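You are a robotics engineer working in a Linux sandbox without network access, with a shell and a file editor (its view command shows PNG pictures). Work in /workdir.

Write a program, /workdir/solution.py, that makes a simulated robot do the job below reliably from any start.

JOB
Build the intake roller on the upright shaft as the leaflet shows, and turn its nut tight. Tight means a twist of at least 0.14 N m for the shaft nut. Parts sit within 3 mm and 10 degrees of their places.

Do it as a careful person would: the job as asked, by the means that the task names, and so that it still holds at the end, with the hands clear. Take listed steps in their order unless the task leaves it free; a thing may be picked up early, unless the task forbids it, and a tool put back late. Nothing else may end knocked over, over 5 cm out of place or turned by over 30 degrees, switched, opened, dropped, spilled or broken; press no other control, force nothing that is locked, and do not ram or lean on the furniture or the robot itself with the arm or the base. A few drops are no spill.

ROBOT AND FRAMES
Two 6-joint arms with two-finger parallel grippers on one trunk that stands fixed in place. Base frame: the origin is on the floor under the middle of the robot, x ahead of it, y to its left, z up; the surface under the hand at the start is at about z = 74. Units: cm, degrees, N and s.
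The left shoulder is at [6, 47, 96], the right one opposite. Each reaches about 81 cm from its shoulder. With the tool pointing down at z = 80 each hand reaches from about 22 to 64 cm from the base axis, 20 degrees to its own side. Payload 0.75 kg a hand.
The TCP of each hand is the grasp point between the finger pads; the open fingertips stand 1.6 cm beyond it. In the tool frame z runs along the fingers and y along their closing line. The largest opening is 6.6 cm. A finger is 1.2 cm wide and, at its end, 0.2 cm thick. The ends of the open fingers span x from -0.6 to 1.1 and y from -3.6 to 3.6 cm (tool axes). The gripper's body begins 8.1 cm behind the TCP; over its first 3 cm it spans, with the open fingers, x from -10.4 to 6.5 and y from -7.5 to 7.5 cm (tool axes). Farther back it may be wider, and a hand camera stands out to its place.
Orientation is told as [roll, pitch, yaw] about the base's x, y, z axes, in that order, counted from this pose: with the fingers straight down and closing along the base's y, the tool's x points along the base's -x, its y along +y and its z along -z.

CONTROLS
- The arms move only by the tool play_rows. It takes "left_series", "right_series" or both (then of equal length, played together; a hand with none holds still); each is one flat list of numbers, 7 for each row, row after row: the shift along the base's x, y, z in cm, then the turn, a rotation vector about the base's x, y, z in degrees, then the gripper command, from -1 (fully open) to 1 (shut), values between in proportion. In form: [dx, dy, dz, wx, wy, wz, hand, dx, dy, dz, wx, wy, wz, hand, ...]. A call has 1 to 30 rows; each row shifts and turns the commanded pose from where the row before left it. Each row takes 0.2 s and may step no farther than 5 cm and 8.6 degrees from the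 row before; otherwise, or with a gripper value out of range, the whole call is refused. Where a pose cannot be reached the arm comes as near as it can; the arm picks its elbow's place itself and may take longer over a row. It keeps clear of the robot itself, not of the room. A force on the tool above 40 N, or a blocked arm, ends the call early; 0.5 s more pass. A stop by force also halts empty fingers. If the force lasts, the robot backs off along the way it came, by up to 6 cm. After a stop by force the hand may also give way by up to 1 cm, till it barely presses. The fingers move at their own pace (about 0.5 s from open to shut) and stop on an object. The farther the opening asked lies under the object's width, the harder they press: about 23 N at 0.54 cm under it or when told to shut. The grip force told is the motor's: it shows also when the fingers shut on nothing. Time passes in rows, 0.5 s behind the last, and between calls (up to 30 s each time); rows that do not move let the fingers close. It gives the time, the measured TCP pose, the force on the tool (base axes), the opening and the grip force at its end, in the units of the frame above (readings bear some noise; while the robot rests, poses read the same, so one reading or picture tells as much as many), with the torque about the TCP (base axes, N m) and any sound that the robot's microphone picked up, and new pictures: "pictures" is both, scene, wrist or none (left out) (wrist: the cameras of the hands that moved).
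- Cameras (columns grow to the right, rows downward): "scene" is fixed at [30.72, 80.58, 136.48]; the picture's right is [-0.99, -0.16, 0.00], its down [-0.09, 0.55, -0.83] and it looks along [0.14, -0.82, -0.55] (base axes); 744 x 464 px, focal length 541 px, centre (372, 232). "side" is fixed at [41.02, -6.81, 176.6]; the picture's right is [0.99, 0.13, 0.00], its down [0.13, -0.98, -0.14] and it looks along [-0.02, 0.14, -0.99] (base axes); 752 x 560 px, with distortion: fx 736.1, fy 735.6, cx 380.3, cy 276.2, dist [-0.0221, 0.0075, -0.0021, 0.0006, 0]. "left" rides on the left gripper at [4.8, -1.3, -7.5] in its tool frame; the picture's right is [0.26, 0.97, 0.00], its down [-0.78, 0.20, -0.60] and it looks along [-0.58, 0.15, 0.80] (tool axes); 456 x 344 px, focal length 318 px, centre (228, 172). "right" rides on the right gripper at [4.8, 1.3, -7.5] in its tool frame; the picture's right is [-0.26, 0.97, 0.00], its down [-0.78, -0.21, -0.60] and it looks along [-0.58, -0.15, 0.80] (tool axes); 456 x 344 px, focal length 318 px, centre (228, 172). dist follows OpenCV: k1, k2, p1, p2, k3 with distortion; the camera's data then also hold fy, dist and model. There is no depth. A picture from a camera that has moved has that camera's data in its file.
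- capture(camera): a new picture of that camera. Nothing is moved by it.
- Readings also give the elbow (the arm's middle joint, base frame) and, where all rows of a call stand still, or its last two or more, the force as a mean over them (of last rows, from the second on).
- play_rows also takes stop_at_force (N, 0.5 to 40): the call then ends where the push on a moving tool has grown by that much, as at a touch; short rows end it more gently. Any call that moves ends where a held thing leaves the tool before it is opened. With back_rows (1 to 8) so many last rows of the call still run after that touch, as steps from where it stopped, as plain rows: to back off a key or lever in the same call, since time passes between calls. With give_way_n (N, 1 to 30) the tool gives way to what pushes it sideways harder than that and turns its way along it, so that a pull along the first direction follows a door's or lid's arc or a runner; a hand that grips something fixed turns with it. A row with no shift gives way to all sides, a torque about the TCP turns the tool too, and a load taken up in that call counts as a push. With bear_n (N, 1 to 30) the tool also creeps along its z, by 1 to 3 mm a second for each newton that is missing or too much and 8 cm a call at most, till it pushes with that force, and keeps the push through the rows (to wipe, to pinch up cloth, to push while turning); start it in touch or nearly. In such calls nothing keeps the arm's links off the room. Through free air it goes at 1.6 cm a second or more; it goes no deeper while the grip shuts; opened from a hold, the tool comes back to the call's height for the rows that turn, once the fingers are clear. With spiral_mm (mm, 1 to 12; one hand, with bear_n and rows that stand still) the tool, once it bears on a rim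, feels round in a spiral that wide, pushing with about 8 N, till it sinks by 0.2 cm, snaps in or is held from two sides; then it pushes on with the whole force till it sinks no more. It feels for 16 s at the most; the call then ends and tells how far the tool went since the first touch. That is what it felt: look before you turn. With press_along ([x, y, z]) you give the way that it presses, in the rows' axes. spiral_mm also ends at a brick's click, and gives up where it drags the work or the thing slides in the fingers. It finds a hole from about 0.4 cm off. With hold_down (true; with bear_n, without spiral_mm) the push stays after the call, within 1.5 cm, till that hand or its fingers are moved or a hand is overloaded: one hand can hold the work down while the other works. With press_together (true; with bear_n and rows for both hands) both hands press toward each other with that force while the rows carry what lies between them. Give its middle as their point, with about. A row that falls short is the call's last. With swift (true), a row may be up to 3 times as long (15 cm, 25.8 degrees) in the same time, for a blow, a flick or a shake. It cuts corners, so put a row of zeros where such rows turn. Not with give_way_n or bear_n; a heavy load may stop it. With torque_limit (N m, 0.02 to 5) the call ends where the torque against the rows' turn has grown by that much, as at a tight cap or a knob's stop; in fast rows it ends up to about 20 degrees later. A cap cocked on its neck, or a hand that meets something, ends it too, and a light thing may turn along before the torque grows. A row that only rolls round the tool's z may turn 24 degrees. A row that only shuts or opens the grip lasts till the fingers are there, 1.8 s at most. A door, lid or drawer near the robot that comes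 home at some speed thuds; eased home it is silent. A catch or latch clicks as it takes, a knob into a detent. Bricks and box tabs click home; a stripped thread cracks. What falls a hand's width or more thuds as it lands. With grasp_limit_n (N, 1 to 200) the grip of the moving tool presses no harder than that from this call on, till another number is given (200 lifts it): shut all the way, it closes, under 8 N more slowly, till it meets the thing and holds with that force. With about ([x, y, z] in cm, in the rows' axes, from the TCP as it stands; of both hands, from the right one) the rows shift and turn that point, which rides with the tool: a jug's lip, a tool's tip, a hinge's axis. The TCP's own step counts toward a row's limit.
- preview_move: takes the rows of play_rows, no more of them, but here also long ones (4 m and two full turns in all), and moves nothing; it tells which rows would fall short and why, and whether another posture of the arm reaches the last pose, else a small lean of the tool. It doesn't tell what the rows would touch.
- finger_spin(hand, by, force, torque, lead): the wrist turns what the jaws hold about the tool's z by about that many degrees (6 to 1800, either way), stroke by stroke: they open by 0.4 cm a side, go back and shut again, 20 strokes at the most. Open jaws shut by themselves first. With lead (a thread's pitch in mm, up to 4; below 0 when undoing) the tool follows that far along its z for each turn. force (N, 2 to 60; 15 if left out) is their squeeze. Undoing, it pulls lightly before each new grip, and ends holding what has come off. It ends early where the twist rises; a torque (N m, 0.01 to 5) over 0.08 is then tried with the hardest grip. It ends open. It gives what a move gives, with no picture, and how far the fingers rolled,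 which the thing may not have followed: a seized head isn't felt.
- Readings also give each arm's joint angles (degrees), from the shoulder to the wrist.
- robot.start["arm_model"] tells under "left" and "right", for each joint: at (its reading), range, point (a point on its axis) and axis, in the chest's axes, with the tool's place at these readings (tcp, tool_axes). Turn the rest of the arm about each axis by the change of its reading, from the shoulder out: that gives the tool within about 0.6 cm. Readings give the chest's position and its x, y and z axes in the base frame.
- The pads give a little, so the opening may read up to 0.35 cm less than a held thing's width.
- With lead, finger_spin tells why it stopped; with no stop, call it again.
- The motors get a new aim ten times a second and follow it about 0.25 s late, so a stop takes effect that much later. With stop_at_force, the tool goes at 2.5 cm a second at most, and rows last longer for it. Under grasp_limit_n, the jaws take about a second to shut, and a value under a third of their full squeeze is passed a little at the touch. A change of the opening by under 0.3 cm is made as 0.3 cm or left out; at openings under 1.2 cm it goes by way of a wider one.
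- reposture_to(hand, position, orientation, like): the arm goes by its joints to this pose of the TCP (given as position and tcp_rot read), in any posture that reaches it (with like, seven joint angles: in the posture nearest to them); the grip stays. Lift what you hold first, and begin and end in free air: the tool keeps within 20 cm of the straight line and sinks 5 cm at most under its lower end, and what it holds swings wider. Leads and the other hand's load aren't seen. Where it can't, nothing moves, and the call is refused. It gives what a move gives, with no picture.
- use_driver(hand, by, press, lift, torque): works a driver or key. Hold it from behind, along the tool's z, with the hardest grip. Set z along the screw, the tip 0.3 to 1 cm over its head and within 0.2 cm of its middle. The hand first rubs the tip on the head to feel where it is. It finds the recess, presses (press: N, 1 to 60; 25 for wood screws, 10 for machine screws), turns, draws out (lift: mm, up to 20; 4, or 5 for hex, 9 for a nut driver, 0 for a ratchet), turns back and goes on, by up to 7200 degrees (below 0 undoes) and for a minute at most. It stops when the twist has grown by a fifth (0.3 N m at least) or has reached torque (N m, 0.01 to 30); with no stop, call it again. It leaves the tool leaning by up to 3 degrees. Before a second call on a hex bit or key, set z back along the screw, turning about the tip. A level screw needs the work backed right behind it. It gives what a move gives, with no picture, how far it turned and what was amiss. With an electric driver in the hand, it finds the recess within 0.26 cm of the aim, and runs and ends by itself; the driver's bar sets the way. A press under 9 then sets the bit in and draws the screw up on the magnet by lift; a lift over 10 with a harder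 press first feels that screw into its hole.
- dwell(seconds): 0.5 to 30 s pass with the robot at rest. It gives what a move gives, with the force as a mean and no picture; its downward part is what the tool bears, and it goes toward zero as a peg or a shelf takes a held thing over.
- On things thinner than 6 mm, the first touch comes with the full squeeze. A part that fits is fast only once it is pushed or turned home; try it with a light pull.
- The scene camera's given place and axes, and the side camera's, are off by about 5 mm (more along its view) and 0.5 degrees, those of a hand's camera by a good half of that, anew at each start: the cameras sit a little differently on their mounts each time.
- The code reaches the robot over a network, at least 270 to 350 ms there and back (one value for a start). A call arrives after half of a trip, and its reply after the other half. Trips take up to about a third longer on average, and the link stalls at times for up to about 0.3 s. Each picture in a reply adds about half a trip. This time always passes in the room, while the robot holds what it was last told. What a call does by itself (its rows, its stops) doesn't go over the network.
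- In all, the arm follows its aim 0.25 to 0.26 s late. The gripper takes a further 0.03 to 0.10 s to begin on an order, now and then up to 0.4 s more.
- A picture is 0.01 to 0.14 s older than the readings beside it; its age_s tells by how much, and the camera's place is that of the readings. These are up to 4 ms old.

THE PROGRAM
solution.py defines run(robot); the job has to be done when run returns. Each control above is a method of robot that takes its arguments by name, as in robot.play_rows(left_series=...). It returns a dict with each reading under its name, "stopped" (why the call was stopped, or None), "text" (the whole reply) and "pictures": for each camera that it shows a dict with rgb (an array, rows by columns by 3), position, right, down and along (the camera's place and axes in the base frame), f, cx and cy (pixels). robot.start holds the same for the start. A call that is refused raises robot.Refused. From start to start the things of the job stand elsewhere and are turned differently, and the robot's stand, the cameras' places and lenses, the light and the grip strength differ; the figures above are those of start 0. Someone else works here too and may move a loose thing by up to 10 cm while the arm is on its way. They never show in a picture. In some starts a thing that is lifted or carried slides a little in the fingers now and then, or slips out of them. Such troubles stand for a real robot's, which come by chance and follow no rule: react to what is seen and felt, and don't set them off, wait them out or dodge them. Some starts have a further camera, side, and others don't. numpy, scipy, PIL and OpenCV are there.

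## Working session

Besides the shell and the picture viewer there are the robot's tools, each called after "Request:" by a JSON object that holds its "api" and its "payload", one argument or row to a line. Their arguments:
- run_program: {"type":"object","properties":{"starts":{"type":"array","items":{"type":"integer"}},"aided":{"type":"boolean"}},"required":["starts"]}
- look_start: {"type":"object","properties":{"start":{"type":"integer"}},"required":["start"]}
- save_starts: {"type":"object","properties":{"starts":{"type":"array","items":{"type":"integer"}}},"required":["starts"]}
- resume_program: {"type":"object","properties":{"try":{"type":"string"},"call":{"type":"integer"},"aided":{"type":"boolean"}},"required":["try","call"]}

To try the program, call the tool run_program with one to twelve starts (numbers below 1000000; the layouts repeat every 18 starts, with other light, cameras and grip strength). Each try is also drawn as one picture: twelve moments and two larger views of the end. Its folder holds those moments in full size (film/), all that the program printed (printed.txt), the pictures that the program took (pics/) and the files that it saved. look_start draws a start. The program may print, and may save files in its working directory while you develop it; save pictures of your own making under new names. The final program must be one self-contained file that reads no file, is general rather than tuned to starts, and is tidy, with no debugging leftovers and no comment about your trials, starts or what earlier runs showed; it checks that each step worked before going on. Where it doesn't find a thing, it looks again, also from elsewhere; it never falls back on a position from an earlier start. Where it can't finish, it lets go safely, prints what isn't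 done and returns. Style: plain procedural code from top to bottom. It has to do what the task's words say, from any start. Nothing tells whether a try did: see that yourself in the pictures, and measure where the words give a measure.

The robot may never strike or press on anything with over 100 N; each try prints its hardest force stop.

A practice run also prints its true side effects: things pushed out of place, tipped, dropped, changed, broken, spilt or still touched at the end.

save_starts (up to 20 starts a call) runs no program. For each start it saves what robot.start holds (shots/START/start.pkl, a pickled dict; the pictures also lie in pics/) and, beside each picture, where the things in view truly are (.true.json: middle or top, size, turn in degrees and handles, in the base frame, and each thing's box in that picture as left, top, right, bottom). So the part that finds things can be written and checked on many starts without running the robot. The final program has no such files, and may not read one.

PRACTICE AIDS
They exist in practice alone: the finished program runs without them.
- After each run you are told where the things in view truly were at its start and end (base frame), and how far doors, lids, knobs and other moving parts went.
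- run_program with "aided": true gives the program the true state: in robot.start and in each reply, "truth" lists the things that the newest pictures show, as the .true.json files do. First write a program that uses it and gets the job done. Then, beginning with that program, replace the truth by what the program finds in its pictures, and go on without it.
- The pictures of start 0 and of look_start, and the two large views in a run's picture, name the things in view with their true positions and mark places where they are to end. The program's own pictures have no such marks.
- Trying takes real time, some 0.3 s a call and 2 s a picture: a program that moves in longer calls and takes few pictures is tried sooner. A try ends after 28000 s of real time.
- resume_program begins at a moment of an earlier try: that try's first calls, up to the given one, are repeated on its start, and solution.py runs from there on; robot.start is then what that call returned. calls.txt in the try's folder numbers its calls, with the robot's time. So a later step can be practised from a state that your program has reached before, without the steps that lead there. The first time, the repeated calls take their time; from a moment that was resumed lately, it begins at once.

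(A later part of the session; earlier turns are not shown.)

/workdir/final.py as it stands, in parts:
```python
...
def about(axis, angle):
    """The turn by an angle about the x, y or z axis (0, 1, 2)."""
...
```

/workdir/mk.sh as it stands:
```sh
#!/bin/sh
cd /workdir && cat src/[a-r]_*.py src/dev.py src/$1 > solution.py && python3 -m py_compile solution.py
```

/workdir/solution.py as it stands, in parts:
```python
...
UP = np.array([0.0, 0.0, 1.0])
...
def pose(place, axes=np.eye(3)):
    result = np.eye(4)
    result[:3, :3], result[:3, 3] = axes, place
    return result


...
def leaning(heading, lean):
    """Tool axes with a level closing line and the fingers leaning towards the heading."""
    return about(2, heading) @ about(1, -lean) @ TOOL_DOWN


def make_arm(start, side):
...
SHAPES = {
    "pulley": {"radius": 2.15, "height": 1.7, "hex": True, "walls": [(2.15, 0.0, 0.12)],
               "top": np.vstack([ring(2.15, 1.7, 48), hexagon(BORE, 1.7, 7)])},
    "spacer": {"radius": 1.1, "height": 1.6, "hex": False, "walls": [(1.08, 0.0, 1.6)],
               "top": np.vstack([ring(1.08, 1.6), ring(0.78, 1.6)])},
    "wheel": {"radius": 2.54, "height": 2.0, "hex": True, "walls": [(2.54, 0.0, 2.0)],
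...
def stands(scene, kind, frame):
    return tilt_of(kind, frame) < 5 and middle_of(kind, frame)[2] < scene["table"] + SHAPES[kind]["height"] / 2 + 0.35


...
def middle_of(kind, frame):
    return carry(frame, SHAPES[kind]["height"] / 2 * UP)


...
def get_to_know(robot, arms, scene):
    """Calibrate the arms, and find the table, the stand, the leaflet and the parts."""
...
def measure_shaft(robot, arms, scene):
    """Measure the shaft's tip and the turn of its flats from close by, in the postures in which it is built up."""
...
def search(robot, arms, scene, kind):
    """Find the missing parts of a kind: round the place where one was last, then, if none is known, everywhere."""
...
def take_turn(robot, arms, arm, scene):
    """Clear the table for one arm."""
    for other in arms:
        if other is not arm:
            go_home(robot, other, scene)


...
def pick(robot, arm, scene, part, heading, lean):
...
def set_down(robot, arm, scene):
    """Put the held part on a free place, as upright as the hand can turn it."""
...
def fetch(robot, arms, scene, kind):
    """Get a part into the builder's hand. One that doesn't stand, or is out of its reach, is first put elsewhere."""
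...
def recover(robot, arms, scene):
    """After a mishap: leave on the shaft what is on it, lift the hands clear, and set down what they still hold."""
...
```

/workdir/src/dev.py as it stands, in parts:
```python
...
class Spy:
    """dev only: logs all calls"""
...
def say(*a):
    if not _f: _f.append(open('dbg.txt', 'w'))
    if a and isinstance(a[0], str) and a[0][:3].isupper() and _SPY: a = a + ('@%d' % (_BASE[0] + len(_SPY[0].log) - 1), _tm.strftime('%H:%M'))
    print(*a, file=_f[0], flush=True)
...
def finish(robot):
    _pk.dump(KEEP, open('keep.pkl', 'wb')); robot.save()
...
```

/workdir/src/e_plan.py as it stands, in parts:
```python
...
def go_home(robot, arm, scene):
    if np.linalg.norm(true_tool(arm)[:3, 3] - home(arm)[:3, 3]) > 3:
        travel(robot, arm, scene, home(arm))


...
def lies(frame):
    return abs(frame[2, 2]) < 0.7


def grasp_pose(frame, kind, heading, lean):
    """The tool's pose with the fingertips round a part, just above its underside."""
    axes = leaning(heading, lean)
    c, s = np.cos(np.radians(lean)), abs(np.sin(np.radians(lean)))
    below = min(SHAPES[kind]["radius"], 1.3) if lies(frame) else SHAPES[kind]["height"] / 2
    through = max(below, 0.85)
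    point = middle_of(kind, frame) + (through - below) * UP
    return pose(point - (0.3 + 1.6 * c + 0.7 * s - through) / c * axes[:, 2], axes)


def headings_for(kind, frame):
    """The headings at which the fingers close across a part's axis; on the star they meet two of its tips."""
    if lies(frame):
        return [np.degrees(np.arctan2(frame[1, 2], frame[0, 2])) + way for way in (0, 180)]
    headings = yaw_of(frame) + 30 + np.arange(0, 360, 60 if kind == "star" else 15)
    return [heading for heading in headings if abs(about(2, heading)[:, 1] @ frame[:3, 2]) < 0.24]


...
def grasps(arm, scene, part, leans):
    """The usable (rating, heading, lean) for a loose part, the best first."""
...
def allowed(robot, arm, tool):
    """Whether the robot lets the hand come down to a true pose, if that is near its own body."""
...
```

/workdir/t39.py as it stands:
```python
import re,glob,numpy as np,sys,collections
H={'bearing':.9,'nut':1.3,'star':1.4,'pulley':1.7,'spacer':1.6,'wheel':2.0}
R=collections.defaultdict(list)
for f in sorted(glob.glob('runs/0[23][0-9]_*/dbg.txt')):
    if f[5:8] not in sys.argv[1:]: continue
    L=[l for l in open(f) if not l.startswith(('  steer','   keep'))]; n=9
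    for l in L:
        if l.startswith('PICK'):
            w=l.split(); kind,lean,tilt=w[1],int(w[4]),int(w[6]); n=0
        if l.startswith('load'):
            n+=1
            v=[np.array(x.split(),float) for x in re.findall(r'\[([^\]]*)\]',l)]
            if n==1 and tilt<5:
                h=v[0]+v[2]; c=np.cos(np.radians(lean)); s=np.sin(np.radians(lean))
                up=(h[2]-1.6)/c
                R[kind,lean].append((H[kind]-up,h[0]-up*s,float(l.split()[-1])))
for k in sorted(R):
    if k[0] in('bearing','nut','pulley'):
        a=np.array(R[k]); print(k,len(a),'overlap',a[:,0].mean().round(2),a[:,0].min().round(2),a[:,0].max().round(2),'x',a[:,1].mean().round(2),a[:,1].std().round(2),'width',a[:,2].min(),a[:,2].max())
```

```bash
cd /workdir; python3 - <<'E'
p='src/e_plan.py'; s=open(p).read()
old=s[s.index('def grasp_pose'):s.index('def headings_for')]
new='''def grasp_pose(frame, kind, heading, lean):
    """The tool's pose with the fingertips round a part, just above its underside.
    The flat bearing is taken lower, and nearer the fingertips' lower corners."""
    axes = leaning(heading, lean)
    c, s = np.cos(np.radians(lean)), abs(np.sin(np.radians(lean)))
    below = min(SHAPES[kind]["radius"], 1.3) if lies(frame) else SHAPES[kind]["height"] / 2
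    corner, through = (0.5, max(below, 1.0)) if kind == "bearing" else (0.7, max(below, 0.85))
    point = middle_of(kind, frame) + (through - below) * UP
    return pose(point - (0.3 + 1.6 * c + corner * s - through) / c * axes[:, 2], axes)


'''
open(p,'w').write(s.replace(old,new))
E
cat > src/t_pick.py <<'E'

def print(*a, **k):
    import builtins
    if k or not a[0].startswith("Trying"): builtins.print(*a, **k)
def run(robot):
    robot = Spy(robot)
    arms = [make_arm(robot.start, side) for side in ("left", "right")]
    scene = {"loose": [], "stack": [], "strangers": {}, "whim": 0.0}
    try:
        get_to_know(robot, arms, scene)
        measure_shaft(robot, arms, scene)
        for k, lean in enumerate((45, 30, 20, 30, 40, -35, 10, 25, 30)):
            try:
                scene['whim'] = 0.4 * k
                search(robot, arms, scene, 'bearing')
                part = [p for p in scene['loose'] if p['kind'] == 'bearing'][0]
                if not stands(scene, 'bearing', part['frame']):
                    fetch(robot, arms, scene, 'bearing'); set_down(robot, scene['builder'], scene); continue
                options = sorted([(r + (a is scene['builder']), h, i) for i, a in enumerate(arms) for r, h, _ in grasps(a, scene, part, [lean])[:3]], reverse=True)
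                options = [o for o in options if allowed(robot, arms[o[2]], grasp_pose(part['frame'], 'bearing', o[1], lean))][:1]
                if not options: continue
                arm = arms[options[0][2]]
                take_turn(robot, arms, arm, scene)
                pick(robot, arm, scene, part, options[0][1], lean)
                set_down(robot, arm, scene)
            except Mishap as mishap:
                say('MISHAP', mishap); recover(robot, arms, scene)
        for arm in arms:
            go_home(robot, arm, scene)
    except (Trouble, Mishap) as trouble:
        print("Not done:", trouble)
    finally:
        finish(robot)
E
./mk.sh t_pick.py
```

```text
(no output)
```

Request:
{"api": "run_program", "payload": {
  "starts": [302,304,213,1,5],
  "aided": true
}}

```text
start 302: the program ran to its end; ended at 449 s after 298 calls; force stops 0; side effects: none; picture: runs/037_start302/film.png
truly, at the start (base frame, cm): belt pulley middle [51.4, -9.8, 74.8], turned 111.0 degrees; black spacer middle [51.2, 22.1, 74.8], turned -12.0 degrees; green intake wheel middle [47.5, 36.3, 75.0], turned -146.0 degrees; black spacer middle [55.2, 14.2, 74.8], turned -49.0 degrees; orange star wheel middle [48.5, 1.0, 74.7], turned 132.0 degrees; black spacer middle [37.2, 8.3, 74.8], turned 114.0 degrees; green intake wheel middle [30.3, 13.5, 75.0], turned -155.0 degrees; roller bearing middle [39.3, -13.1, 74.4], turned -102.0 degrees; shaft nut middle [40.4, -4.2, 74.7], turned 47.0 degrees; roller shaft middle [46.0, 8.0, 83.0], turned -90.0 degrees; worn wheel middle [43.0, -32.0, 75.7], turned -90.0 degrees
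truly, at the end (base frame, cm): belt pulley middle [51.4, -9.8, 74.8], turned 111.0 degrees; black spacer middle [51.2, 22.1, 74.8], turned -12.0 degrees; green intake wheel middle [47.5, 36.3, 75.0], turned -146.0 degrees; black spacer middle [55.2, 14.2, 74.8], turned -49.0 degrees; orange star wheel middle [48.5, 1.0, 74.7], turned 132.0 degrees; black spacer middle [37.2, 8.3, 74.8], turned 114.0 degrees; green intake wheel middle [30.3, 13.5, 75.0], turned -155.0 degrees; roller bearing middle [32.3, 8.5, 74.4], turned -27.0 degrees; shaft nut middle [40.4, -4.2, 74.7], turned 47.0 degrees; axle nut middle [47.0, -47.0, 82.4], turned -90.0 degrees; cover nut middle [32.0, 50.0, 74.8], turned -90.0 degrees; red fork leg middle [47.0, -49.2, 81.2], turned -89.0 degrees; output carrier middle [39.5, 46.0, 75.8], turned -50.0 degrees; worn wheel middle [43.0, -32.0, 75.7], turned -90.0 degrees; new wheel middle [47.0, -47.0, 78.9], turned -90.0 degrees; cover nut middle [32.5, 57.0, 74.8], turned -90.0 degrees

start 304: the program ran to its end; ended at 509 s after 286 calls; force stops 0; side effects: none; picture: runs/037_start304/film.png
truly, at the start (base frame, cm): belt pulley middle [34.7, -9.1, 74.8], turned 83.0 degrees; black spacer middle [45.2, 20.0, 74.8], turned -106.0 degrees; green intake wheel middle [45.7, 9.0, 75.0], turned 177.0 degrees; black spacer middle [47.0, -17.9, 74.8], turned 173.0 degrees; orange star wheel middle [55.1, 5.5, 74.7], turned -96.0 degrees; black spacer middle [52.6, -32.5, 74.8], turned -44.0 degrees; green intake wheel middle [33.5, 9.0, 75.0], turned -48.0 degrees; roller bearing middle [65.3, -19.4, 74.4], turned -105.0 degrees; shaft nut middle [42.4, -2.7, 74.7], turned 26.0 degrees; roller shaft middle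 [51.0, -7.0, 83.0], turned -90.0 degrees; cover nut middle [37.0, 35.0, 74.8], turned -90.0 degrees; output carrier middle [44.5, 31.0, 75.8], turned -50.0 degrees; cover nut middle [37.5, 42.0, 74.8], turned -90.0 degrees; output bearing middle [45.0, 39.5, 74.5], turned -90.0 degrees; gearbox cover middle [56.0, 34.5, 74.4], turned -95.0 degrees
truly, at the end (base frame, cm): belt pulley middle [34.7, -9.1, 74.8], turned 83.0 degrees; black spacer middle [45.2, 20.0, 74.8], turned -106.0 degrees; green intake wheel middle [45.7, 9.0, 75.0], turned 177.0 degrees; black spacer middle [47.0, -17.9, 74.8], turned 173.0 degrees; orange star wheel middle [55.1, 5.5, 74.7], turned -96.0 degrees; black spacer middle [52.6, -32.5, 74.8], turned -44.0 degrees; green intake wheel middle [33.5, 9.0, 75.0], turned -48.0 degrees; roller bearing middle [50.1, -24.7, 74.4], turned -179.0 degrees; shaft nut middle [42.4, -2.7, 74.7], turned 26.0 degrees; cover nut middle [37.0, 35.0, 74.8], turned -90.0 degrees; cover nut middle [37.5, 42.0, 74.8], turned -90.0 degrees; planet gear middle [38.0, 48.5, 74.5], turned -90.0 degrees; output bearing middle [45.0, 39.5, 74.5], turned -90.0 degrees; output carrier middle [44.5, 31.0, 75.8], turned -50.0 degrees; worn wheel middle [48.0, -47.0, 75.7], turned -90.0 degrees; steering motor middle [52.0, 51.0, 79.6], turned -90.0 degrees

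start 213: the program ran to its end; ended at 481 s after 248 calls; force stops 0; side effects: none; picture: runs/037_start213/film.png
truly, at the start (base frame, cm): belt pulley middle [36.8, 16.0, 74.8], turned 173.0 degrees; black spacer middle [35.7, 26.0, 74.8], turned -133.0 degrees; green intake wheel middle [41.3, 31.7, 75.0], turned 89.0 degrees; black spacer middle [47.2, 11.1, 74.8], turned 12.0 degrees; orange star wheel middle [33.8, 3.6, 74.7], turned 175.0 degrees; black spacer middle [28.3, -5.4, 74.8], turned -6.0 degrees; green intake wheel middle [45.1, -8.1, 75.0], turned 171.0 degrees; roller bearing middle [61.0, 6.1, 74.4], turned 126.0 degrees; shaft nut middle [46.7, 16.2, 74.7], turned 85.0 degrees; roller shaft middle [46.0, 3.0, 83.0], turned -90.0 degrees; output carrier middle [39.5, 41.0, 75.8], turned -50.0 degrees; cover nut middle [32.0, 45.0, 74.8], turned -90.0 degrees; output bearing middle [40.0, 49.5, 74.5], turned -90.0 degrees; gearbox cover middle [51.0, 44.5, 74.4], turned -95.0 degrees; cover nut middle [32.5, 52.0, 74.8], turned -90.0 degrees; worn wheel middle [43.0, -37.0, 75.7], turned -90.0 degrees
truly, at the end (base frame, cm): belt pulley middle [36.8, 16.0, 74.8], turned 173.0 degrees; black spacer middle [35.7, 26.0, 74.8], turned -133.0 degrees; green intake wheel middle [41.3, 31.7, 75.0], turned 89.0 degrees; black spacer middle [47.2, 11.1, 74.8], turned 12.0 degrees; orange star wheel middle [33.8, 3.6, 74.7], turned 175.0 degrees; black spacer middle [28.3, -5.4, 74.8], turned -6.0 degrees; green intake wheel middle [45.1, -8.1, 75.0], turned 171.0 degrees; roller bearing middle [52.5, 25.9, 74.4], turned -56.0 degrees; shaft nut middle [46.7, 16.2, 74.7], turned 85.0 degrees; cover nut middle [32.0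, 45.0, 74.8], turned -90.0 degrees; output carrier middle [39.5, 41.0, 75.8], turned -50.0 degrees; cover nut middle [32.5, 52.0, 74.8], turned -90.0 degrees; axle nut middle [47.0, -52.0, 82.4], turned -90.0 degrees; worn wheel middle [43.0, -37.0, 75.7], turned -90.0 degrees; output bearing middle [40.0, 49.5, 74.5], turned -90.0 degrees; red fork leg middle [47.0, -54.2, 81.2], turned -89.0 degrees

start 1: the program ran to its end; ended at 477 s after 287 calls; force stops 0; side effects: none; picture: runs/037_start1/film.png
truly, at the start (base frame, cm): belt pulley middle [43.8, 8.4, 74.8], turned -105.0 degrees; black spacer middle [44.6, -5.8, 74.8], turned -60.0 degrees; green intake wheel middle [30.9, -13.4, 75.0], turned 8.0 degrees; black spacer middle [19.2, 1.1, 74.8], turned -105.0 degrees; orange star wheel middle [37.4, -22.0, 74.7], turned -103.0 degrees; black spacer middle [27.7, 18.2, 74.8], turned 122.0 degrees; green intake wheel middle [45.6, -12.5, 75.0], turned 16.0 degrees; roller bearing middle [23.9, -20.6, 74.4], turned 27.0 degrees; shaft nut middle [43.7, -0.2, 74.7], turned -163.0 degrees; roller shaft middle [36.0, -2.0, 83.0], turned -90.0 degrees; roller leaflet middle [65.6, 5.6, 87.3], turned -94.0 degrees; output carrier middle [29.5, 36.0, 75.8], turned -50.0 degrees; worn wheel middle [33.0, -42.0, 75.7], turned -90.0 degrees; gearbox cover middle [41.0, 39.5, 74.4], turned -95.0 degrees; cover nut middle [22.0, 40.0, 74.8], turned -90.0 degrees; output bearing middle [30.0, 44.5, 74.5], turned -90.0 degrees
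truly, at the end (base frame, cm): belt pulley middle [43.8, 8.4, 74.8], turned -105.0 degrees; black spacer middle [44.6, -5.8, 74.8], turned -60.0 degrees; green intake wheel middle [30.9, -13.4, 75.0], turned 8.0 degrees; black spacer middle [19.2, 1.1, 74.8], turned -105.0 degrees; orange star wheel middle [37.4, -22.0, 74.7], turned -103.0 degrees; black spacer middle [27.7, 18.2, 74.8], turned 122.0 degrees; green intake wheel middle [45.6, -12.5, 75.0], turned 16.0 degrees; roller bearing middle [28.1, -19.7, 74.4], turned -125.0 degrees; shaft nut middle [43.7, -0.2, 74.7], turned -163.0 degrees; cover nut middle [22.0, 40.0, 74.8], turned -90.0 degrees; output carrier middle [29.5, 36.0, 75.8], turned -50.0 degrees; cover nut middle [22.5, 47.0, 74.8], turned -90.0 degrees; output bearing middle [30.0, 44.5, 74.5], turned -90.0 degrees; worn wheel middle [33.0, -42.0, 75.7], turned -90.0 degrees; axle nut middle [37.0, -57.0, 82.4], turned -90.0 degrees; planet gear middle [23.0, 53.5, 74.5], turned -90.0 degrees

start 5: the program ran to its end; ended at 470 s after 257 calls; force stops 0; side effects: none; picture: runs/037_start5/film.png
truly, at the start (base frame, cm): belt pulley middle [34.7, -15.1, 74.8], turned 34.0 degrees; black spacer middle [62.0, 24.0, 74.8], turned 152.0 degrees; green intake wheel middle [37.1, 5.5, 75.0], turned 51.0 degrees; black spacer middle [54.6, 25.9, 74.8], turned 93.0 degrees; orange star wheel middle [45.3, -16.9, 74.7], turned -166.0 degrees; black spacer middle [41.8, 17.3, 74.8], turned -156.0 degrees; green intake wheel middle [42.1, 24.7, 75.0], turned 78.0 degrees; roller bearing middle [45.5, 11.1, 74.4], turned -130.0 degrees; shaft nut middle [59.4, -12.2, 74.7], turned 159.0 degrees; roller shaft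 middle [51.0, 3.0, 83.0], turned -90.0 degrees
truly, at the end (base frame, cm): belt pulley middle [34.7, -15.1, 74.8], turned 34.0 degrees; black spacer middle [62.0, 24.0, 74.8], turned 152.0 degrees; green intake wheel middle [37.1, 5.5, 75.0], turned 51.0 degrees; black spacer middle [54.6, 25.9, 74.8], turned 93.0 degrees; orange star wheel middle [45.3, -16.9, 74.7], turned -166.0 degrees; black spacer middle [41.8, 17.3, 74.8], turned -156.0 degrees; green intake wheel middle [42.1, 24.7, 75.0], turned 78.0 degrees; roller bearing middle [50.0, 18.9, 74.4], turned 50.0 degrees; shaft nut middle [59.4, -12.2, 74.7], turned 159.0 degrees; cover nut middle [37.0, 45.0, 74.8], turned -90.0 degrees; cover nut middle [37.5, 52.0, 74.8], turned -90.0 degrees; output carrier middle [44.5, 41.0, 75.8], turned -50.0 degrees; worn wheel middle [48.0, -37.0, 75.7], turned -90.0 degrees; axle nut middle [52.0, -52.0, 82.4], turned -90.0 degrees; output bearing middle [45.0, 49.5, 74.5], turned -90.0 degrees; planet gear middle [38.0, 58.5, 74.5], turned -90.0 degrees
```

```bash
cd /workdir; python3 t39.py 037; for s in 302 304 213 1 5; do echo "== $s"; grep -E '^(PICK|MISHAP|HEARD|SURVEY|load)' runs/037_start$s/dbg.txt | sed -E 's/ @.*//; s/bearing //' | awk '/^load/{ if (n++==0) printf " %s", $0; next} {n=0; printf "\n%s", $0}' | cut -c1-150; echo; done
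```

```text
('bearing', -35) 5 overlap 0.63 0.55 0.72 x -0.5 0.1 width 2.73 2.76
('bearing', 10) 5 overlap 0.61 0.59 0.65 x 0.05 0.14 width 2.7 2.77
('bearing', 20) 5 overlap 0.5 0.37 0.6 x 0.25 0.14 width 2.71 2.75
('bearing', 25) 5 overlap 0.41 0.13 0.54 x -0.09 0.28 width 2.73 2.77
('bearing', 30) 13 overlap 0.42 0.18 0.6 x 0.04 0.26 width 2.71 2.77
('bearing', 40) 4 overlap 0.56 0.27 0.81 x 0.35 0.37 width 2.74 3.05
('bearing', 45) 4 overlap 0.41 0.22 0.65 x 0.3 0.3 width 2.73 3.0
== 302

PICK left -42 45 tilt 0 load [-0.03 -0.02 -0.03] [ 0.02  0.06 -0.35] 0.83 held [0.57 0.04 2.02] 2.74
PICK left -125 30 tilt 0 load [-0.07 -0.02 -0.04] [-0.04  0.61  0.14] 0.66 held [0.28 0.02 1.98] 2.77
PICK left 12 20 tilt 0
MISHAP the is not where it was
PICK left -113 30 tilt 0 load [-0.08 -0.06 -0.03] [-0.05  0.34  0.27] 0.75 held [0.4  0.06 1.95] 2.74
PICK left -118 40 tilt 0 load [-0.05 -0.06 -0.02] [-0.07  0.38  0.79] 0.79 held [0.16 0.07 2.1 ] 2.74
PICK left 54 -35 tilt 0 load [-0.06  0.05 -0.04] [0.06 0.19 0.29] 0.9 held [-0.55 -0.04  1.79] 2.74
PICK left -76 10 tilt 0 load [-0.06 -0.09 -0.03] [-0.07 -0.08 -0.02] 0.66 held [0.4  0.11 1.88] 2.7
PICK left 16 25 tilt 0 load [ 0.01  0.02 -0.02] [ 0.01 -0.34  0.17] 0.88 held [-0.12 -0.01  2.04] 2.74
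PICK left 12 30 tilt 0 load [ 0.01  0.04 -0.01] [-0.07 -0.48  0.39] 0.9 held [-0.13 -0.04  2.02] 2.74
MISHAP stopped in row 27 (left hand): the held thing left the tool

== 304

PICK right -19 45 tilt 0 load [ 0.15  0.   -0.1 ] [ 1.69 -1.98  2.67] 0.79 held [ 0.27 -0.04  2.18] 2.73
HEARD heard: thud
MISHAP stopped in row 10 (right hand): the held thing left the tool
PICK right 175 -35 tilt 180 load [-0.1   0.08 -0.03] [0.05 0.24 0.91] 0.9 held [-0.11 -0.12  1.17] 3.07
PICK right 69 20 tilt 0 load [0.02 0.04 0.  ] [ 0.05 -0.34 -0.2 ] 0.81 held [ 0.62 -0.08  1.99] 2.73
PICK right -40 20 tilt 0 load [ 0.03 -0.04  0.  ] [-0.06 -0.51  0.19] 0.83 held [ 0.38 -0.02  1.96] 2.73
PICK right 95 30 tilt 0 load [-0.02  0.05 -0.  ] [-0.01  0.03  0.27] 0.85 held [ 0.38 -0.08  2.02] 2.73
PICK right 85 40 tilt 0 load [0.05 0.03 0.02] [ 0.   -0.01  0.04] 0.91 held [ 0.65 -0.07  1.87] 2.75
PICK right -67 -35 tilt 0 load [-0.04 -0.03 -0.03] [-0.06  0.12 -0.31] 0.89 held [-0.72 -0.01  1.91] 2.73
PICK right 50 10 tilt 0 load [0.01 0.03 0.  ] [ 0.02 -0.39  0.03] 0.81 held [ 0.08 -0.07  1.87] 2.73
PICK right -40 25 tilt 0 load [ 0.04 -0.02  0.01] [-0.01 -0.29  0.23] 0.8 held [ 0.46 -0.03  1.94] 2.73
PICK right -40 30 tilt 0 load [ 0.04 -0.03  0.01] [-0.07 -0.39  0.43] 0.81 held [ 0.54 -0.02  1.85] 2.73

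== 213

PICK left -54 45 tilt 0 load [ 0.04 -0.05  0.01] [-0.02 -0.04  0.19] 0.88 held [0.89 0.01 1.77] 2.76
PICK left 47 30 tilt 0
MISHAP the is not where it was
PICK left 31 20 tilt 0 load [-0.    0.05 -0.01] [ 0.06 -1.08 -0.33] 0.84 held [ 0.25 -0.1   1.98] 2.72
PICK left -69 30 tilt 0 load [ 0.02 -0.08  0.01] [-0.06 -0.46  0.58] 0.83 held [0.57 0.05 1.95] 2.74
PICK left -80 40 tilt 0
MISHAP stopped in row 4 (left hand): the held thing left the tool
PICK left 104 -35 tilt 0 load [-0.1   0.02 -0.08] [ 0.04  0.61 -0.11] 0.9 held [-0.69 -0.07  1.89] 2.74
PICK left -17 10 tilt 0 load [ 0.03 -0.05  0.02] [-0.05 -0.68  0.18] 0.79 held [0.06 0.01 1.89] 2.77
PICK left -78 25 tilt 0 load [-0.11  0.01  0.32] [-2.2  -1.45  1.85] 0.6 held [-0.    0.06  1.98] 2.77
PICK left 11 30 tilt 0 load [-0.    0.01 -0.  ] [ 0.01 -1.28 -0.3 ] 0.84 held [ 0.16 -0.06  2.07] 2.74

== 1

PICK right 133 45 tilt 0
MISHAP the fingers missed the bearing
PICK right 128 30 tilt 0 load [-0.03  0.05 -0.01] [ 0.07 -0.58 -0.52] 0.93 held [ 0.05 -0.02  1.94] 2.76
PICK right 106 20 tilt 0 load [-0.01  0.05 -0.  ] [ 0.03 -0.26 -0.24] 0.83 held [ 0.3  -0.04  1.88] 2.71
PICK right 83 30 tilt 0 load [0.03 0.03 0.01] [ 0.04 -0.15 -0.27] 0.85 held [ 0.11 -0.01  1.99] 2.76
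PICK right 148 40 tilt 0 load [ 0.    0.03 -0.  ] [ 0.05  0.16 -0.4 ] 0.92 held [ 0.69 -0.02  1.67] 3.05
PICK right -62 -35 tilt 0 load [-0.05 -0.02 -0.04] [-0.05  0.16 -0.21] 0.91 held [-0.49  0.06  1.93] 2.76
PICK right 90 10 tilt 0 load [-0.02  0.03 -0.02] [ 0.08 -0.12 -0.1 ] 0.76 held [ 0.07 -0.02  1.92] 2.71
PICK right 104 25 tilt 0 load [-0.01  0.04 -0.01] [ 0.07 -0.11 -0.26] 0.86 held [ 0.05 -0.03  2.02] 2.76
PICK right -2 30 tilt 0 load [ 0.04 -0.04  0.01] [-0.02 -0.23 -0.25] 0.91 held [0.44 0.06 1.9 ] 2.71

== 5

PICK left -133 45 tilt 0 load [ 0.01 -0.05 -0.  ] [-0.01  0.3   0.18] 0.83 held [0.69 0.06 1.94] 3.0
PICK left -119 30 tilt 0 load [ 0.01 -0.03  0.01] [-0.07 -0.76  0.23] 0.84 held [0.14 0.04 2.13] 2.75
PICK left -46 20 tilt 0 load [-0.   -0.02 -0.  ] [-0.01 -0.38  0.14] 0.88 held [0.34 0.02 2.1 ] 2.75
PICK left -5 30 tilt 0 load [ 0.17 -0.05  0.28] [-0.47 32.57 -1.03] 0.5 held [0.51 0.08 1.93] 2.73
PICK left -91 40 tilt 0 load [ 0.03 -0.05  0.01] [-0.08  0.08  0.78] 0.9 held [0.73 0.06 1.79] 3.05
PICK left 58 -35 tilt 0 load [-0.05  0.   -0.04] [0.01 0.14 0.15] 0.87 held [-0.54  0.    1.83] 2.73
PICK left 13 10 tilt 0 load [0.02 0.01 0.01] [ 0.06 -0.23 -0.19] 0.84 held [-0.09 -0.02  1.89] 2.75
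PICK left 47 25 tilt 0 load [-0.08  0.02 -0.04] [ 0.04 -0.92  0.71] 0.78 held [ 0.32 -0.04  1.97] 2.75
PICK left -109 30 tilt 0 load [ 0.   -0.05  0.  ] [-0.03  0.2   0.09] 0.91 held [0.   0.06 2.22] 2.73
```

```bash
cd /workdir; show(){ awk -v pat="$2" '$0 ~ pat {p=1} p&&/^(  steer|see|PICK|MISHAP)/{print} p&&/^(load|MISHAP)/{print; exit}' runs/037_start$1/dbg.txt | sed -E 's/ F .*//' | tail -9 | cut -c1-170; echo; }; show 302 'PICK bearing left -118 40'; show 302 'PICK bearing left 12 30'; show 304 'PICK bearing right -19 45'; show 5 'PICK bearing left -109 30'; show 1 'PICK bearing right 133 45'; show 213 'PICK bearing left -80 40'; show 213 'PICK bearing left -54 45'
```

```text
  steer [-3.26  2.07 -1.99 -0.89 -1.25 -1.84] left [-0.22  0.11 -0.08 -0.09 -0.29  0.48] mm [-0.48 -1.26 -0.74]
  steer [-0.22  2.72 -0.39 -2.27 -1.36  3.47] left [-0.1   0.22 -0.33  0.76  0.19 -0.8 ] mm [-0.6   0.02 -1.25]
see bearing [-0.02 -0.02 -0.03] 0.69
  steer [-0.1   0.71 -0.42  0.45  0.1  -0.32] left [-0.04  0.05 -0.32  0.15  0.21 -0.45] mm [ 0.28 -1.31  0.9 ]
  steer [-0.04  0.95 -0.48 -0.58 -0.11  0.53] left [ 0.21 -0.02  0.28 -0.52  0.04  0.49] mm [ 0.35  1.16 -0.25]
  steer [ 0.21  0.74  0.13 -1.13 -0.22  1.31] left [ 0.1  -0.07  0.14  0.69 -0.09 -0.52] mm [ 0.3   2.21 -0.92]
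  steer [ 0.1  -0.07  0.14  0.69 -0.09 -0.52] left [-0.11 -0.11  0.18  0.01 -0.04 -0.27] mm [-1.25  0.18  0.15]
see bearing [ 0.1  -0.45  0.02] 0.77
load bearing [-0.05 -0.06 -0.02] [-0.07  0.38  0.79] 0.79 held [0.16 0.07 2.1 ] 2.74

  steer [ 0.09  0.76  0.59  0.77 -1.34 -1.12] left [-0.01 -0.16  0.51  0.19 -0.68 -0.15] mm [-0.58  0.16 -0.95]
  steer [-0.01  2.07  0.43  1.17 -2.37 -1.8 ] left [-0.04 -0.13  0.32  0.15 -0.48 -0.27] mm [-0.53 -0.32 -0.27]
see bearing [ 0.04  0.02 -0.01] 0.92
  steer [ 0.03  0.22  0.25  0.3  -0.74 -0.45] left [ 0.02  0.02 -0.07 -0.1   0.08  0.33] mm [0.05 0.02 0.07]
  steer [ 0.02  0.79 -0.16  0.23 -0.45 -0.21] left [ 0.04  0.05 -0.22 -0.19  0.08  0.42] mm [ 0.21 -0.72  0.26]
  steer [ 0.04  0.7  -0.31  0.09 -0.36 -0.03] left [-0.08 -0.04 -0.22  0.03  0.1  -0.23] mm [-0.03 -1.57  1.34]
  steer [-0.08 -0.04 -0.22  0.03  0.1  -0.23] left [-0.08 -0.13 -0.14  0.08  0.01 -0.26] mm [-0.   -1.67  1.74]
see bearing [0.5  0.15 0.07] 0.89
load bearing [ 0.01  0.04 -0.01] [-0.07 -0.48  0.39] 0.9 held [-0.13 -0.04  2.02] 2.74

see bearing [-0.05 -0.03  0.01] 0.85
  steer [-2.37  4.11 -6.85  1.44  0.   -4.49] left [ 0.17 -0.08  0.21 -0.73 -0.03  0.74] mm [-0.17  0.81  0.98]
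  steer [ 0.17  2.06 -0.41 -1.86 -0.96  2.4 ] left [ 0.14 -0.12 -0.   -0.15  0.3  -0.16] mm [-0.47  0.62  1.62]
see bearing [ 0.06 -0.07 -0.03] 0.8
  steer [ 0.05  0.29 -0.23 -0.02  0.36 -0.28] left [ 0.05  0.11 -0.14 -0.09  0.21 -0.28] mm [-0.1  -0.08 -0.3 ]
  steer [ 0.05  0.87 -0.42 -0.45 -0.07  0.24] left [ 0.03  0.13 -0.27  0.15 -0.09 -0.38] mm [ 0.43  1.22 -0.1 ]
  steer [ 0.03  0.77 -0.54 -0.14 -0.31  0.04] left [-0.02 -0.03  0.02 -0.25  0.19  0.44] mm [ 0.27 -0.96  0.62]
see bearing [ 0.53 -0.05  0.01] 0.88
load bearing [ 0.15  0.   -0.1 ] [ 1.69 -1.98  2.67] 0.79 held [ 0.27 -0.04  2.18] 2.73

see bearing [0.07 0.12 0.03] 0.85
  steer [-1.49  1.07 -0.24 -0.2  -1.04 -0.95] left [ 0.12  0.29 -0.46  0.26  0.48 -0.3 ] mm [ 0.59  1.11 -0.74]
  steer [ 0.12  2.34 -0.5  -0.39 -1.15  1.02] left [-0.11  0.08 -0.61  0.15 -0.14 -0.34] mm [ 3.13 -1.69  1.62]
see bearing [0.03 0.05 0.02] 0.75
  steer [-0.05  0.42 -0.66  0.07 -0.34 -0.11] left [-0.1   0.04 -0.61  0.18  0.32 -0.61] mm [ 1.77 -1.49  2.25]
  steer [-0.1   0.75 -0.69 -0.04 -0.2  -0.18] left [-0.07 -0.03 -0.14  0.04  0.05 -0.21] mm [ 0.36 -0.77  0.87]
  steer [-0.07  0.57 -0.22 -0.14 -0.37  0.14] left [-0.06 -0.01  0.02 -0.06 -0.13  0.06] mm [ 0.06 -0.6  -0.  ]
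see bearing [-0.07 -0.56  0.01] 0.86
load bearing [ 0.   -0.05  0.  ] [-0.03  0.2   0.09] 0.91 held [0.   0.06 2.22] 2.73

see bearing [-0.06  0.   -0.02] 0.9
  steer [ 4.44  1.15  1.28  4.38 -2.27 -0.41] left [-0.11  0.53 -0.35  0.17  0.77  0.12] mm [-0.59  0.76 -0.24]
  steer [-0.11  3.88 -0.8   1.8  -0.87 -2.79] left [-0.1  -0.18  0.04 -0.3   0.24  0.26] mm [-0.32 -0.79  1.08]
see bearing [-0.03  0.03 -0.02] 0.83
  steer [-0.01  0.38  0.03  0.09 -0.09 -0.29] left [-0.06  0.03  0.08 -0.21  0.12 -0.  ] mm [-0.87 -0.97 -0.21]
  steer [-0.06  1.17 -0.13  0.34 -0.38 -0.96] left [-0.02  0.06 -0.11 -0.39  0.18  0.26] mm [-0.34 -0.6  -0.09]
  steer [-0.02  1.01 -0.3   0.08 -0.22 -0.53] left [ 0.02 -0.07  0.07 -0.02 -0.12 -0.01] mm [ 0.01 -0.18 -0.03]
MISHAP the fingers missed the bearing @76 05:17
MISHAP the fingers missed the bearing @76 05:17

  steer [-3.14  2.23 -2.74 -0.98 -1.31 -1.92] left [ 0.19 -0.02 -0.2  -0.45  0.01  0.26] mm [2.52 0.6  1.81]
  steer [ 0.19  2.37 -0.42 -2.22 -1.16  2.8 ] left [-0.1   0.04 -0.09 -0.29 -0.16  0.12] mm [ 0.91 -1.13  0.35]
see bearing [-0.03  0.1   0.07] 0.74
  steer [ 0.02  0.31 -0.02 -0.46 -0.17  0.55] left [-0.02  0.01  0.1  -0.26 -0.23  0.27] mm [ 0.28 -0.12 -0.34]
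  steer [-0.02  0.83 -0.03 -0.85 -0.59  1.11] left [-0.02 -0.    0.07 -0.21 -0.2   0.21] mm [ 0.33 -0.08 -0.15]
  steer [-0.02  0.69 -0.05 -0.7  -0.49  0.91] left [-0.06 -0.   -0.1   0.41  0.05 -0.35] mm [-0.23 -0.05 -0.08]
see bearing [0.32 0.14 0.11] 0.87
MISHAP stopped in row 4 (left hand): the held thing left the tool @150 05:20
MISHAP stopped in row 4 (left hand): the held thing left the tool @150 05:20

see bearing [-0.02  0.02  0.11] 0.81
  steer [ -1.45   5.66 -10.43   7.8    2.87  -9.48] left [ 0.07 -0.14 -0.15 -0.65 -0.02  0.44] mm [ 1.34 -0.69  3.16]
  steer [ 0.07  1.97 -0.6  -3.08 -1.25  3.11] left [ 0.07 -0.12  0.06 -1.06  0.09  1.05] mm [ 0.09 -0.59  1.7 ]
see bearing [-0.01  0.01  0.07] 0.8
  steer [ 0.05  0.13  0.   -1.11 -0.01  1.14] left [ 0.01  0.06  0.13 -0.2  -0.01 -0.11] mm [-0.67  0.32 -1.46]
  steer [ 0.01  0.8  -0.09 -1.03 -0.38  0.79] left [ 0.02  0.01 -0.03  0.2   0.12 -0.46] mm [-0.18  0.24 -0.31]
  steer [ 0.02  0.64 -0.24 -0.48 -0.17  0.28] left [ 0.   -0.1   0.29 -0.63 -0.15  0.63] mm [-0.53  0.06 -0.1 ]
see bearing [0.2  0.1  0.05] 0.9
load bearing [ 0.04 -0.05  0.01] [-0.02 -0.04  0.19] 0.88 held [0.89 0.01 1.77] 2.76
```

```bash
cd /workdir; cat > t40.py <<'E'
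import re,glob,numpy as np,sys
rows=[]
for f in sorted(glob.glob('runs/0[23][0-9]_*/dbg.txt')):
    if f[5:8] not in sys.argv[1:]: continue
    L=[l for l in open(f) if not l.startswith(('   keep'))]; n=9; kind=''
    for l in L:
        v=[np.array(x.split(),float) for x in re.findall(r'\[([^\]]*)\]',l)] if l.startswith(('load','see','  steer')) else None
        if l.startswith('PICK'):
            w=l.split(); kind,side,head,lean,tilt=w[1],w[2],int(w[3]),int(w[4]),int(w[6]); n=0; sees=[]
        if l.startswith('see'): sees.append(v[0]); left=last
        if l.startswith('  steer'): last=v[2]/10
        if l.startswith('load'):
            n+=1
            if n==1 and tilt<5 and kind=='bearing' and len(sees)==3:
                c=np.cos(np.radians(lean)); s=np.sin(np.radians(lean)); h=v[2]
                d=np.array([np.cos(np.radians(head)),np.sin(np.radians(head)),0]); e=np.array([-d[1],d[0],0])
                fw,sw=sees[2]@d,sees[2]@e
                up=(h[2]-1.6)/c; x=h[0]-up*s
                rows.append((lean,f[5:-8],side[0],head,fw,sw,sees[2][2],left@d,left@e,left[2],.9-up,x,float(l.split()[-1])))
for r in sorted(rows):
    if abs(r[0])>=20: print('%3d %-13s %s %4d fw %.2f side %.2f dz %.2f | left fw %.2f side %.2f z %.2f | ov %.2f x %.2f w %.2f'%r)
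E
python3 t40.py 037 | cut -c1-130; echo; python3 t40.py 029 030 034 035 | grep -v '^-35' | cut -c1-130
```

```text
Traceback (most recent call last):
  File "/workdir/t40.py", line 10, in <module>
    if l.startswith('see'): sees.append(v[0]); left=last
                                                    ^^^^
NameError: name 'last' is not defined. Did you mean: 'list'?
Traceback (most recent call last):
  File "/workdir/t40.py", line 10, in <module>
    if l.startswith('see'): sees.append(v[0]); left=last
                                                    ^^^^
NameError: name 'last' is not defined. Did you mean: 'list'?
```

```bash
cd /workdir; sed -i 's/^rows=\[\]/rows=[]; last=np.zeros(3)/' t40.py; python3 t40.py 037 | cut -c1-130; echo; python3 t40.py 029 030 034 035 | grep -v '^-35' | cut -c1-130
```

```text
-35 037_start1    r  -62 fw 0.02 side 0.09 dz -0.01 | left fw -0.10 side -0.01 z 0.03 | ov 0.50 x -0.26 w 2.76
-35 037_start213  l  104 fw -0.00 side -0.22 dz -0.00 | left fw 0.03 side 0.04 z -0.00 | ov 0.55 x -0.49 w 2.74
-35 037_start302  l   54 fw -0.01 side -0.03 dz -0.01 | left fw -0.02 side -0.16 z 0.07 | ov 0.67 x -0.42 w 2.74
-35 037_start304  r  -67 fw 0.02 side 0.02 dz 0.00 | left fw 0.02 side -0.04 z -0.05 | ov 0.52 x -0.50 w 2.73
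-35 037_start5    l   58 fw -0.03 side -0.09 dz 0.05 | left fw 0.03 side -0.05 z 0.02 | ov 0.62 x -0.38 w 2.73
 20 037_start1    r  106 fw 0.02 side -0.09 dz 0.00 | left fw -0.05 side 0.10 z 0.04 | ov 0.60 x 0.20 w 2.71
 20 037_start213  l   31 fw 0.10 side -0.09 dz -0.01 | left fw -0.07 side 0.04 z -0.02 | ov 0.50 x 0.11 w 2.72
 20 037_start304  r  -40 fw 0.16 side 0.15 dz -0.03 | left fw -0.01 side 0.00 z -0.07 | ov 0.52 x 0.25 w 2.73
 20 037_start304  r   69 fw 0.04 side -0.22 dz -0.02 | left fw -0.22 side 0.14 z -0.08 | ov 0.48 x 0.48 w 2.73
 20 037_start5    l  -46 fw 0.21 side 0.07 dz 0.01 | left fw -0.10 side -0.04 z -0.16 | ov 0.37 x 0.16 w 2.75
 25 037_start1    r  104 fw 0.43 side -0.26 dz 0.01 | left fw -0.05 side 0.12 z 0.03 | ov 0.44 x -0.15 w 2.76
 25 037_start213  l  -78 fw 0.24 side 0.08 dz 0.09 | left fw 0.09 side -0.02 z -0.06 | ov 0.48 x -0.18 w 2.77
 25 037_start302  l   16 fw 0.48 side -0.01 dz 0.03 | left fw -0.03 side -0.14 z 0.12 | ov 0.41 x -0.33 w 2.74
 25 037_start304  r  -40 fw 0.01 side 0.02 dz -0.00 | left fw -0.01 side -0.03 z 0.03 | ov 0.52 x 0.30 w 2.73
 25 037_start5    l   47 fw 0.04 side -0.01 dz 0.03 | left fw 0.03 side 0.02 z -0.01 | ov 0.49 x 0.15 w 2.75
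 30 037_start1    r   -2 fw -0.01 side 0.07 dz 0.03 | left fw 0.04 side -0.01 z 0.01 | ov 0.55 x 0.27 w 2.71
 30 037_start1    r   83 fw 0.29 side 0.05 dz 0.03 | left fw 0.19 side -0.12 z 0.13 | ov 0.45 x -0.12 w 2.76
 30 037_start1    r  128 fw 0.35 side -0.16 dz 0.08 | left fw -0.01 side 0.11 z 0.11 | ov 0.51 x -0.15 w 2.76
 30 037_start213  l  -69 fw -0.01 side 0.29 dz 0.08 | left fw -0.07 side -0.06 z -0.05 | ov 0.50 x 0.37 w 2.74
 30 037_start213  l   11 fw 0.42 side -0.23 dz 0.05 | left fw 0.05 side 0.03 z 0.06 | ov 0.36 x -0.11 w 2.74
 30 037_start302  l -125 fw 0.12 side -0.09 dz -0.02 | left fw -0.04 side 0.17 z -0.04 | ov 0.46 x 0.06 w 2.77
 30 037_start302  l -113 fw 0.12 side 0.27 dz -0.00 | left fw -0.08 side -0.14 z -0.08 | ov 0.50 x 0.20 w 2.74
 30 037_start302  l   12 fw 0.52 side 0.04 dz 0.07 | left fw -0.03 side -0.16 z 0.17 | ov 0.42 x -0.37 w 2.74
 30 037_start304  r  -40 fw 0.06 side 0.07 dz 0.05 | left fw -0.10 side -0.13 z -0.08 | ov 0.61 x 0.40 w 2.73
 30 037_start304  r   95 fw -0.01 side -0.21 dz -0.03 | left fw 0.07 side 0.05 z -0.03 | ov 0.42 x 0.14 w 2.73
 30 037_start5    l -119 fw 0.37 side 0.06 dz -0.00 | left fw -0.01 side 0.15 z 0.02 | ov 0.29 x -0.17 w 2.75
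 30 037_start5    l -109 fw 0.55 side 0.12 dz 0.01 | left fw 0.05 side 0.03 z -0.00 | ov 0.18 x -0.36 w 2.73
 30 037_start5    l   -5 fw 0.52 side -0.05 dz 0.01 | left fw 0.06 side 0.09 z -0.01 | ov 0.52 x 0.32 w 2.73
 40 037_start1    r  148 fw -0.05 side -0.09 dz 0.05 | left fw -0.06 side 0.06 z 0.03 | ov 0.81 x 0.63 w 3.05
 40 037_start302  l -118 fw 0.35 side 0.30 dz 0.02 | left fw 0.04 side -0.12 z 0.01 | ov 0.25 x -0.26 w 2.74
 40 037_start304  r   85 fw -0.01 side -0.15 dz 0.02 | left fw 0.00 side 0.04 z -0.03 | ov 0.55 x 0.42 w 2.75
 40 037_start5    l  -91 fw -0.03 side 0.10 dz 0.03 | left fw -0.08 side -0.03 z -0.01 | ov 0.65 x 0.57 w 3.05
 45 037_start213  l  -54 fw 0.04 side 0.22 dz 0.05 | left fw -0.04 side -0.04 z -0.01 | ov 0.66 x 0.72 w 2.76
 45 037_start302  l  -42 fw 0.34 side -0.03 dz 0.01 | left fw 0.02 side 0.14 z -0.00 | ov 0.31 x 0.15 w 2.74
 45 037_start304  r  -19 fw 0.52 side 0.13 dz 0.01 | left fw 0.06 side -0.08 z 0.06 | ov 0.08 x -0.31 w 2.73
 45 037_start5    l -133 fw 0.01 side 0.18 dz 0.02 | left fw 0.12 side -0.09 z -0.08 | ov 0.42 x 0.35 w 3.00

 20 029_start103  r   35 fw 0.02 side 0.15 dz -0.00 | left fw -0.01 side -0.03 z -0.14 | ov 0.37 x 0.15 w 2.71
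 20 030_start110  r  145 fw 0.01 side -0.00 dz -0.02 | left fw 0.02 side -0.03 z -0.02 | ov 0.42 x 0.11 w 2.73
 20 030_start112  r  124 fw 0.01 side -0.07 dz -0.02 | left fw -0.00 side -0.14 z 0.06 | ov 0.43 x 0.07 w 2.73
 20 030_start114  r   62 fw 0.09 side -0.12 dz 0.04 | left fw 0.03 side 0.01 z 0.08 | ov 0.48 x 0.17 w 2.72
 20 035_start16   r  -29 fw 0.07 side 0.13 dz -0.03 | left fw -0.07 side -0.23 z -0.11 | ov 0.35 x 0.28 w 2.75
 20 035_start16   r   84 fw 0.03 side 0.06 dz -0.00 | left fw 0.11 side -0.08 z -0.01 | ov 0.44 x 0.09 w 2.73
 20 035_start16   r   85 fw 0.08 side -0.25 dz -0.02 | left fw -0.08 side 0.17 z -0.06 | ov 0.37 x 0.17 w 2.73
 20 035_start213  l   20 fw 0.09 side -0.08 dz 0.01 | left fw -0.02 side -0.05 z 0.12 | ov 0.50 x 0.12 w 2.75
 25 029_start106  r   32 fw 0.05 side -0.01 dz -0.03 | left fw -0.02 side 0.02 z 0.06 | ov 0.35 x 0.14 w 2.72
 25 029_start93   l  -48 fw 0.05 side -0.00 dz 0.03 | left fw 0.04 side -0.03 z 0.13 | ov 0.47 x 0.14 w 2.74
 25 030_start114  r   51 fw 0.06 side -0.08 dz 0.03 | left fw 0.07 side 0.02 z 0.01 | ov 0.39 x 0.03 w 2.74
 25 034_start16   r   30 fw 0.22 side -0.07 dz -0.03 | left fw -0.05 side 0.00 z -0.03 | ov 0.43 x 0.03 w 2.73
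 25 034_start3    l  -49 fw 0.08 side 0.01 dz -0.01 | left fw 0.08 side -0.05 z -0.01 | ov 0.39 x -0.04 w 2.73
 30 029_start100  l  -72 fw -0.02 side -0.03 dz 0.01 | left fw -0.01 side 0.04 z -0.16 | ov 0.23 x 0.16 w 2.73
 30 029_start105  l  -43 fw 0.50 side 0.11 dz 0.02 | left fw 0.01 side -0.01 z 0.16 | ov 0.33 x -0.22 w 2.76
 30 030_start105  l  -38 fw 0.38 side 0.17 dz 0.05 | left fw 0.13 side -0.02 z 0.15 | ov 0.33 x -0.30 w 2.74
 30 030_start113  l -100 fw 0.18 side 0.11 dz 0.01 | left fw 0.20 side -0.05 z 0.11 | ov 0.21 x -0.36 w 2.74
 30 030_start122  l  -57 fw 0.29 side 0.02 dz 0.06 | left fw 0.04 side -0.01 z 0.07 | ov 0.29 x -0.11 w 2.74
 30 030_start123  l  -42 fw 0.24 side 0.38 dz 0.03 | left fw 0.07 side -0.07 z 0.24 | ov 0.39 x -0.21 w 2.73
 30 030_start125  r   17 fw -0.01 side -0.09 dz -0.00 | left fw -0.04 side -0.05 z -0.07 | ov 0.46 x 0.08 w 2.76
 30 030_start41   l -101 fw 0.02 side 0.04 dz -0.01 | left fw 0.02 side -0.04 z -0.11 | ov 0.31 x 0.14 w 2.74
 30 030_start95   l -100 fw -0.01 side 0.14 dz -0.00 | left fw -0.01 side 0.05 z -0.13 | ov 0.29 x 0.12 w 2.72
 30 034_start213  l  -41 fw 0.33 side -0.03 dz 0.05 | left fw -0.04 side 0.05 z 0.14 | ov 0.35 x -0.21 w 2.74
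 30 034_start5    l -100 fw 0.28 side 0.18 dz 0.05 | left fw 0.01 side -0.08 z -0.07 | ov 0.18 x -0.23 w 2.70
 30 035_start5    l -139 fw 0.27 side 0.10 dz 0.01 | left fw 0.02 side -0.11 z -0.06 | ov 0.17 x -0.26 w 2.73
 30 035_start5    l -139 fw 0.27 side 0.03 dz 0.01 | left fw -0.04 side 0.18 z 0.04 | ov 0.15 x -0.21 w 2.73
 30 035_start5    l -125 fw 0.40 side -0.05 dz 0.01 | left fw 0.02 side -0.04 z -0.01 | ov 0.17 x -0.37 w 2.73
```

```bash
cd /workdir; python3 - <<'E'
p='src/e_plan.py'; s=open(p).read()
old=s[s.index('def grasp_pose'):s.index('def headings_for')]
new='''def grasp_pose(frame, kind, heading, lean):
    """The tool's pose with the fingertips round a part, just above its underside.
    The flat bearing is taken near the fingertips' lower corners, which would else push its flange away."""
    axes = leaning(heading, lean)
    c, s = np.cos(np.radians(lean)), abs(np.sin(np.radians(lean)))
    below = min(SHAPES[kind]["radius"], 1.3) if lies(frame) else SHAPES[kind]["height"] / 2
    through = max(below, 0.85)
    ahead = 0.7 * s if kind == "bearing" and lean > 0 else 0.0
    point = middle_of(kind, frame) + (through - below) * UP + ahead * about(2, heading)[:, 0]
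    return pose(point - (0.3 + 1.6 * c + 0.7 * s - through) / c * axes[:, 2], axes)


'''
open(p,'w').write(s.replace(old,new))
E
sed -i 's/(45, 30, 20, 30, 40, -35, 10, 25, 30)/(45, 30, 20, 30, 40, 25, 30, 10, 25, 30)/' src/t_pick.py; ./mk.sh t_pick.py
```

```text
(no output)
```

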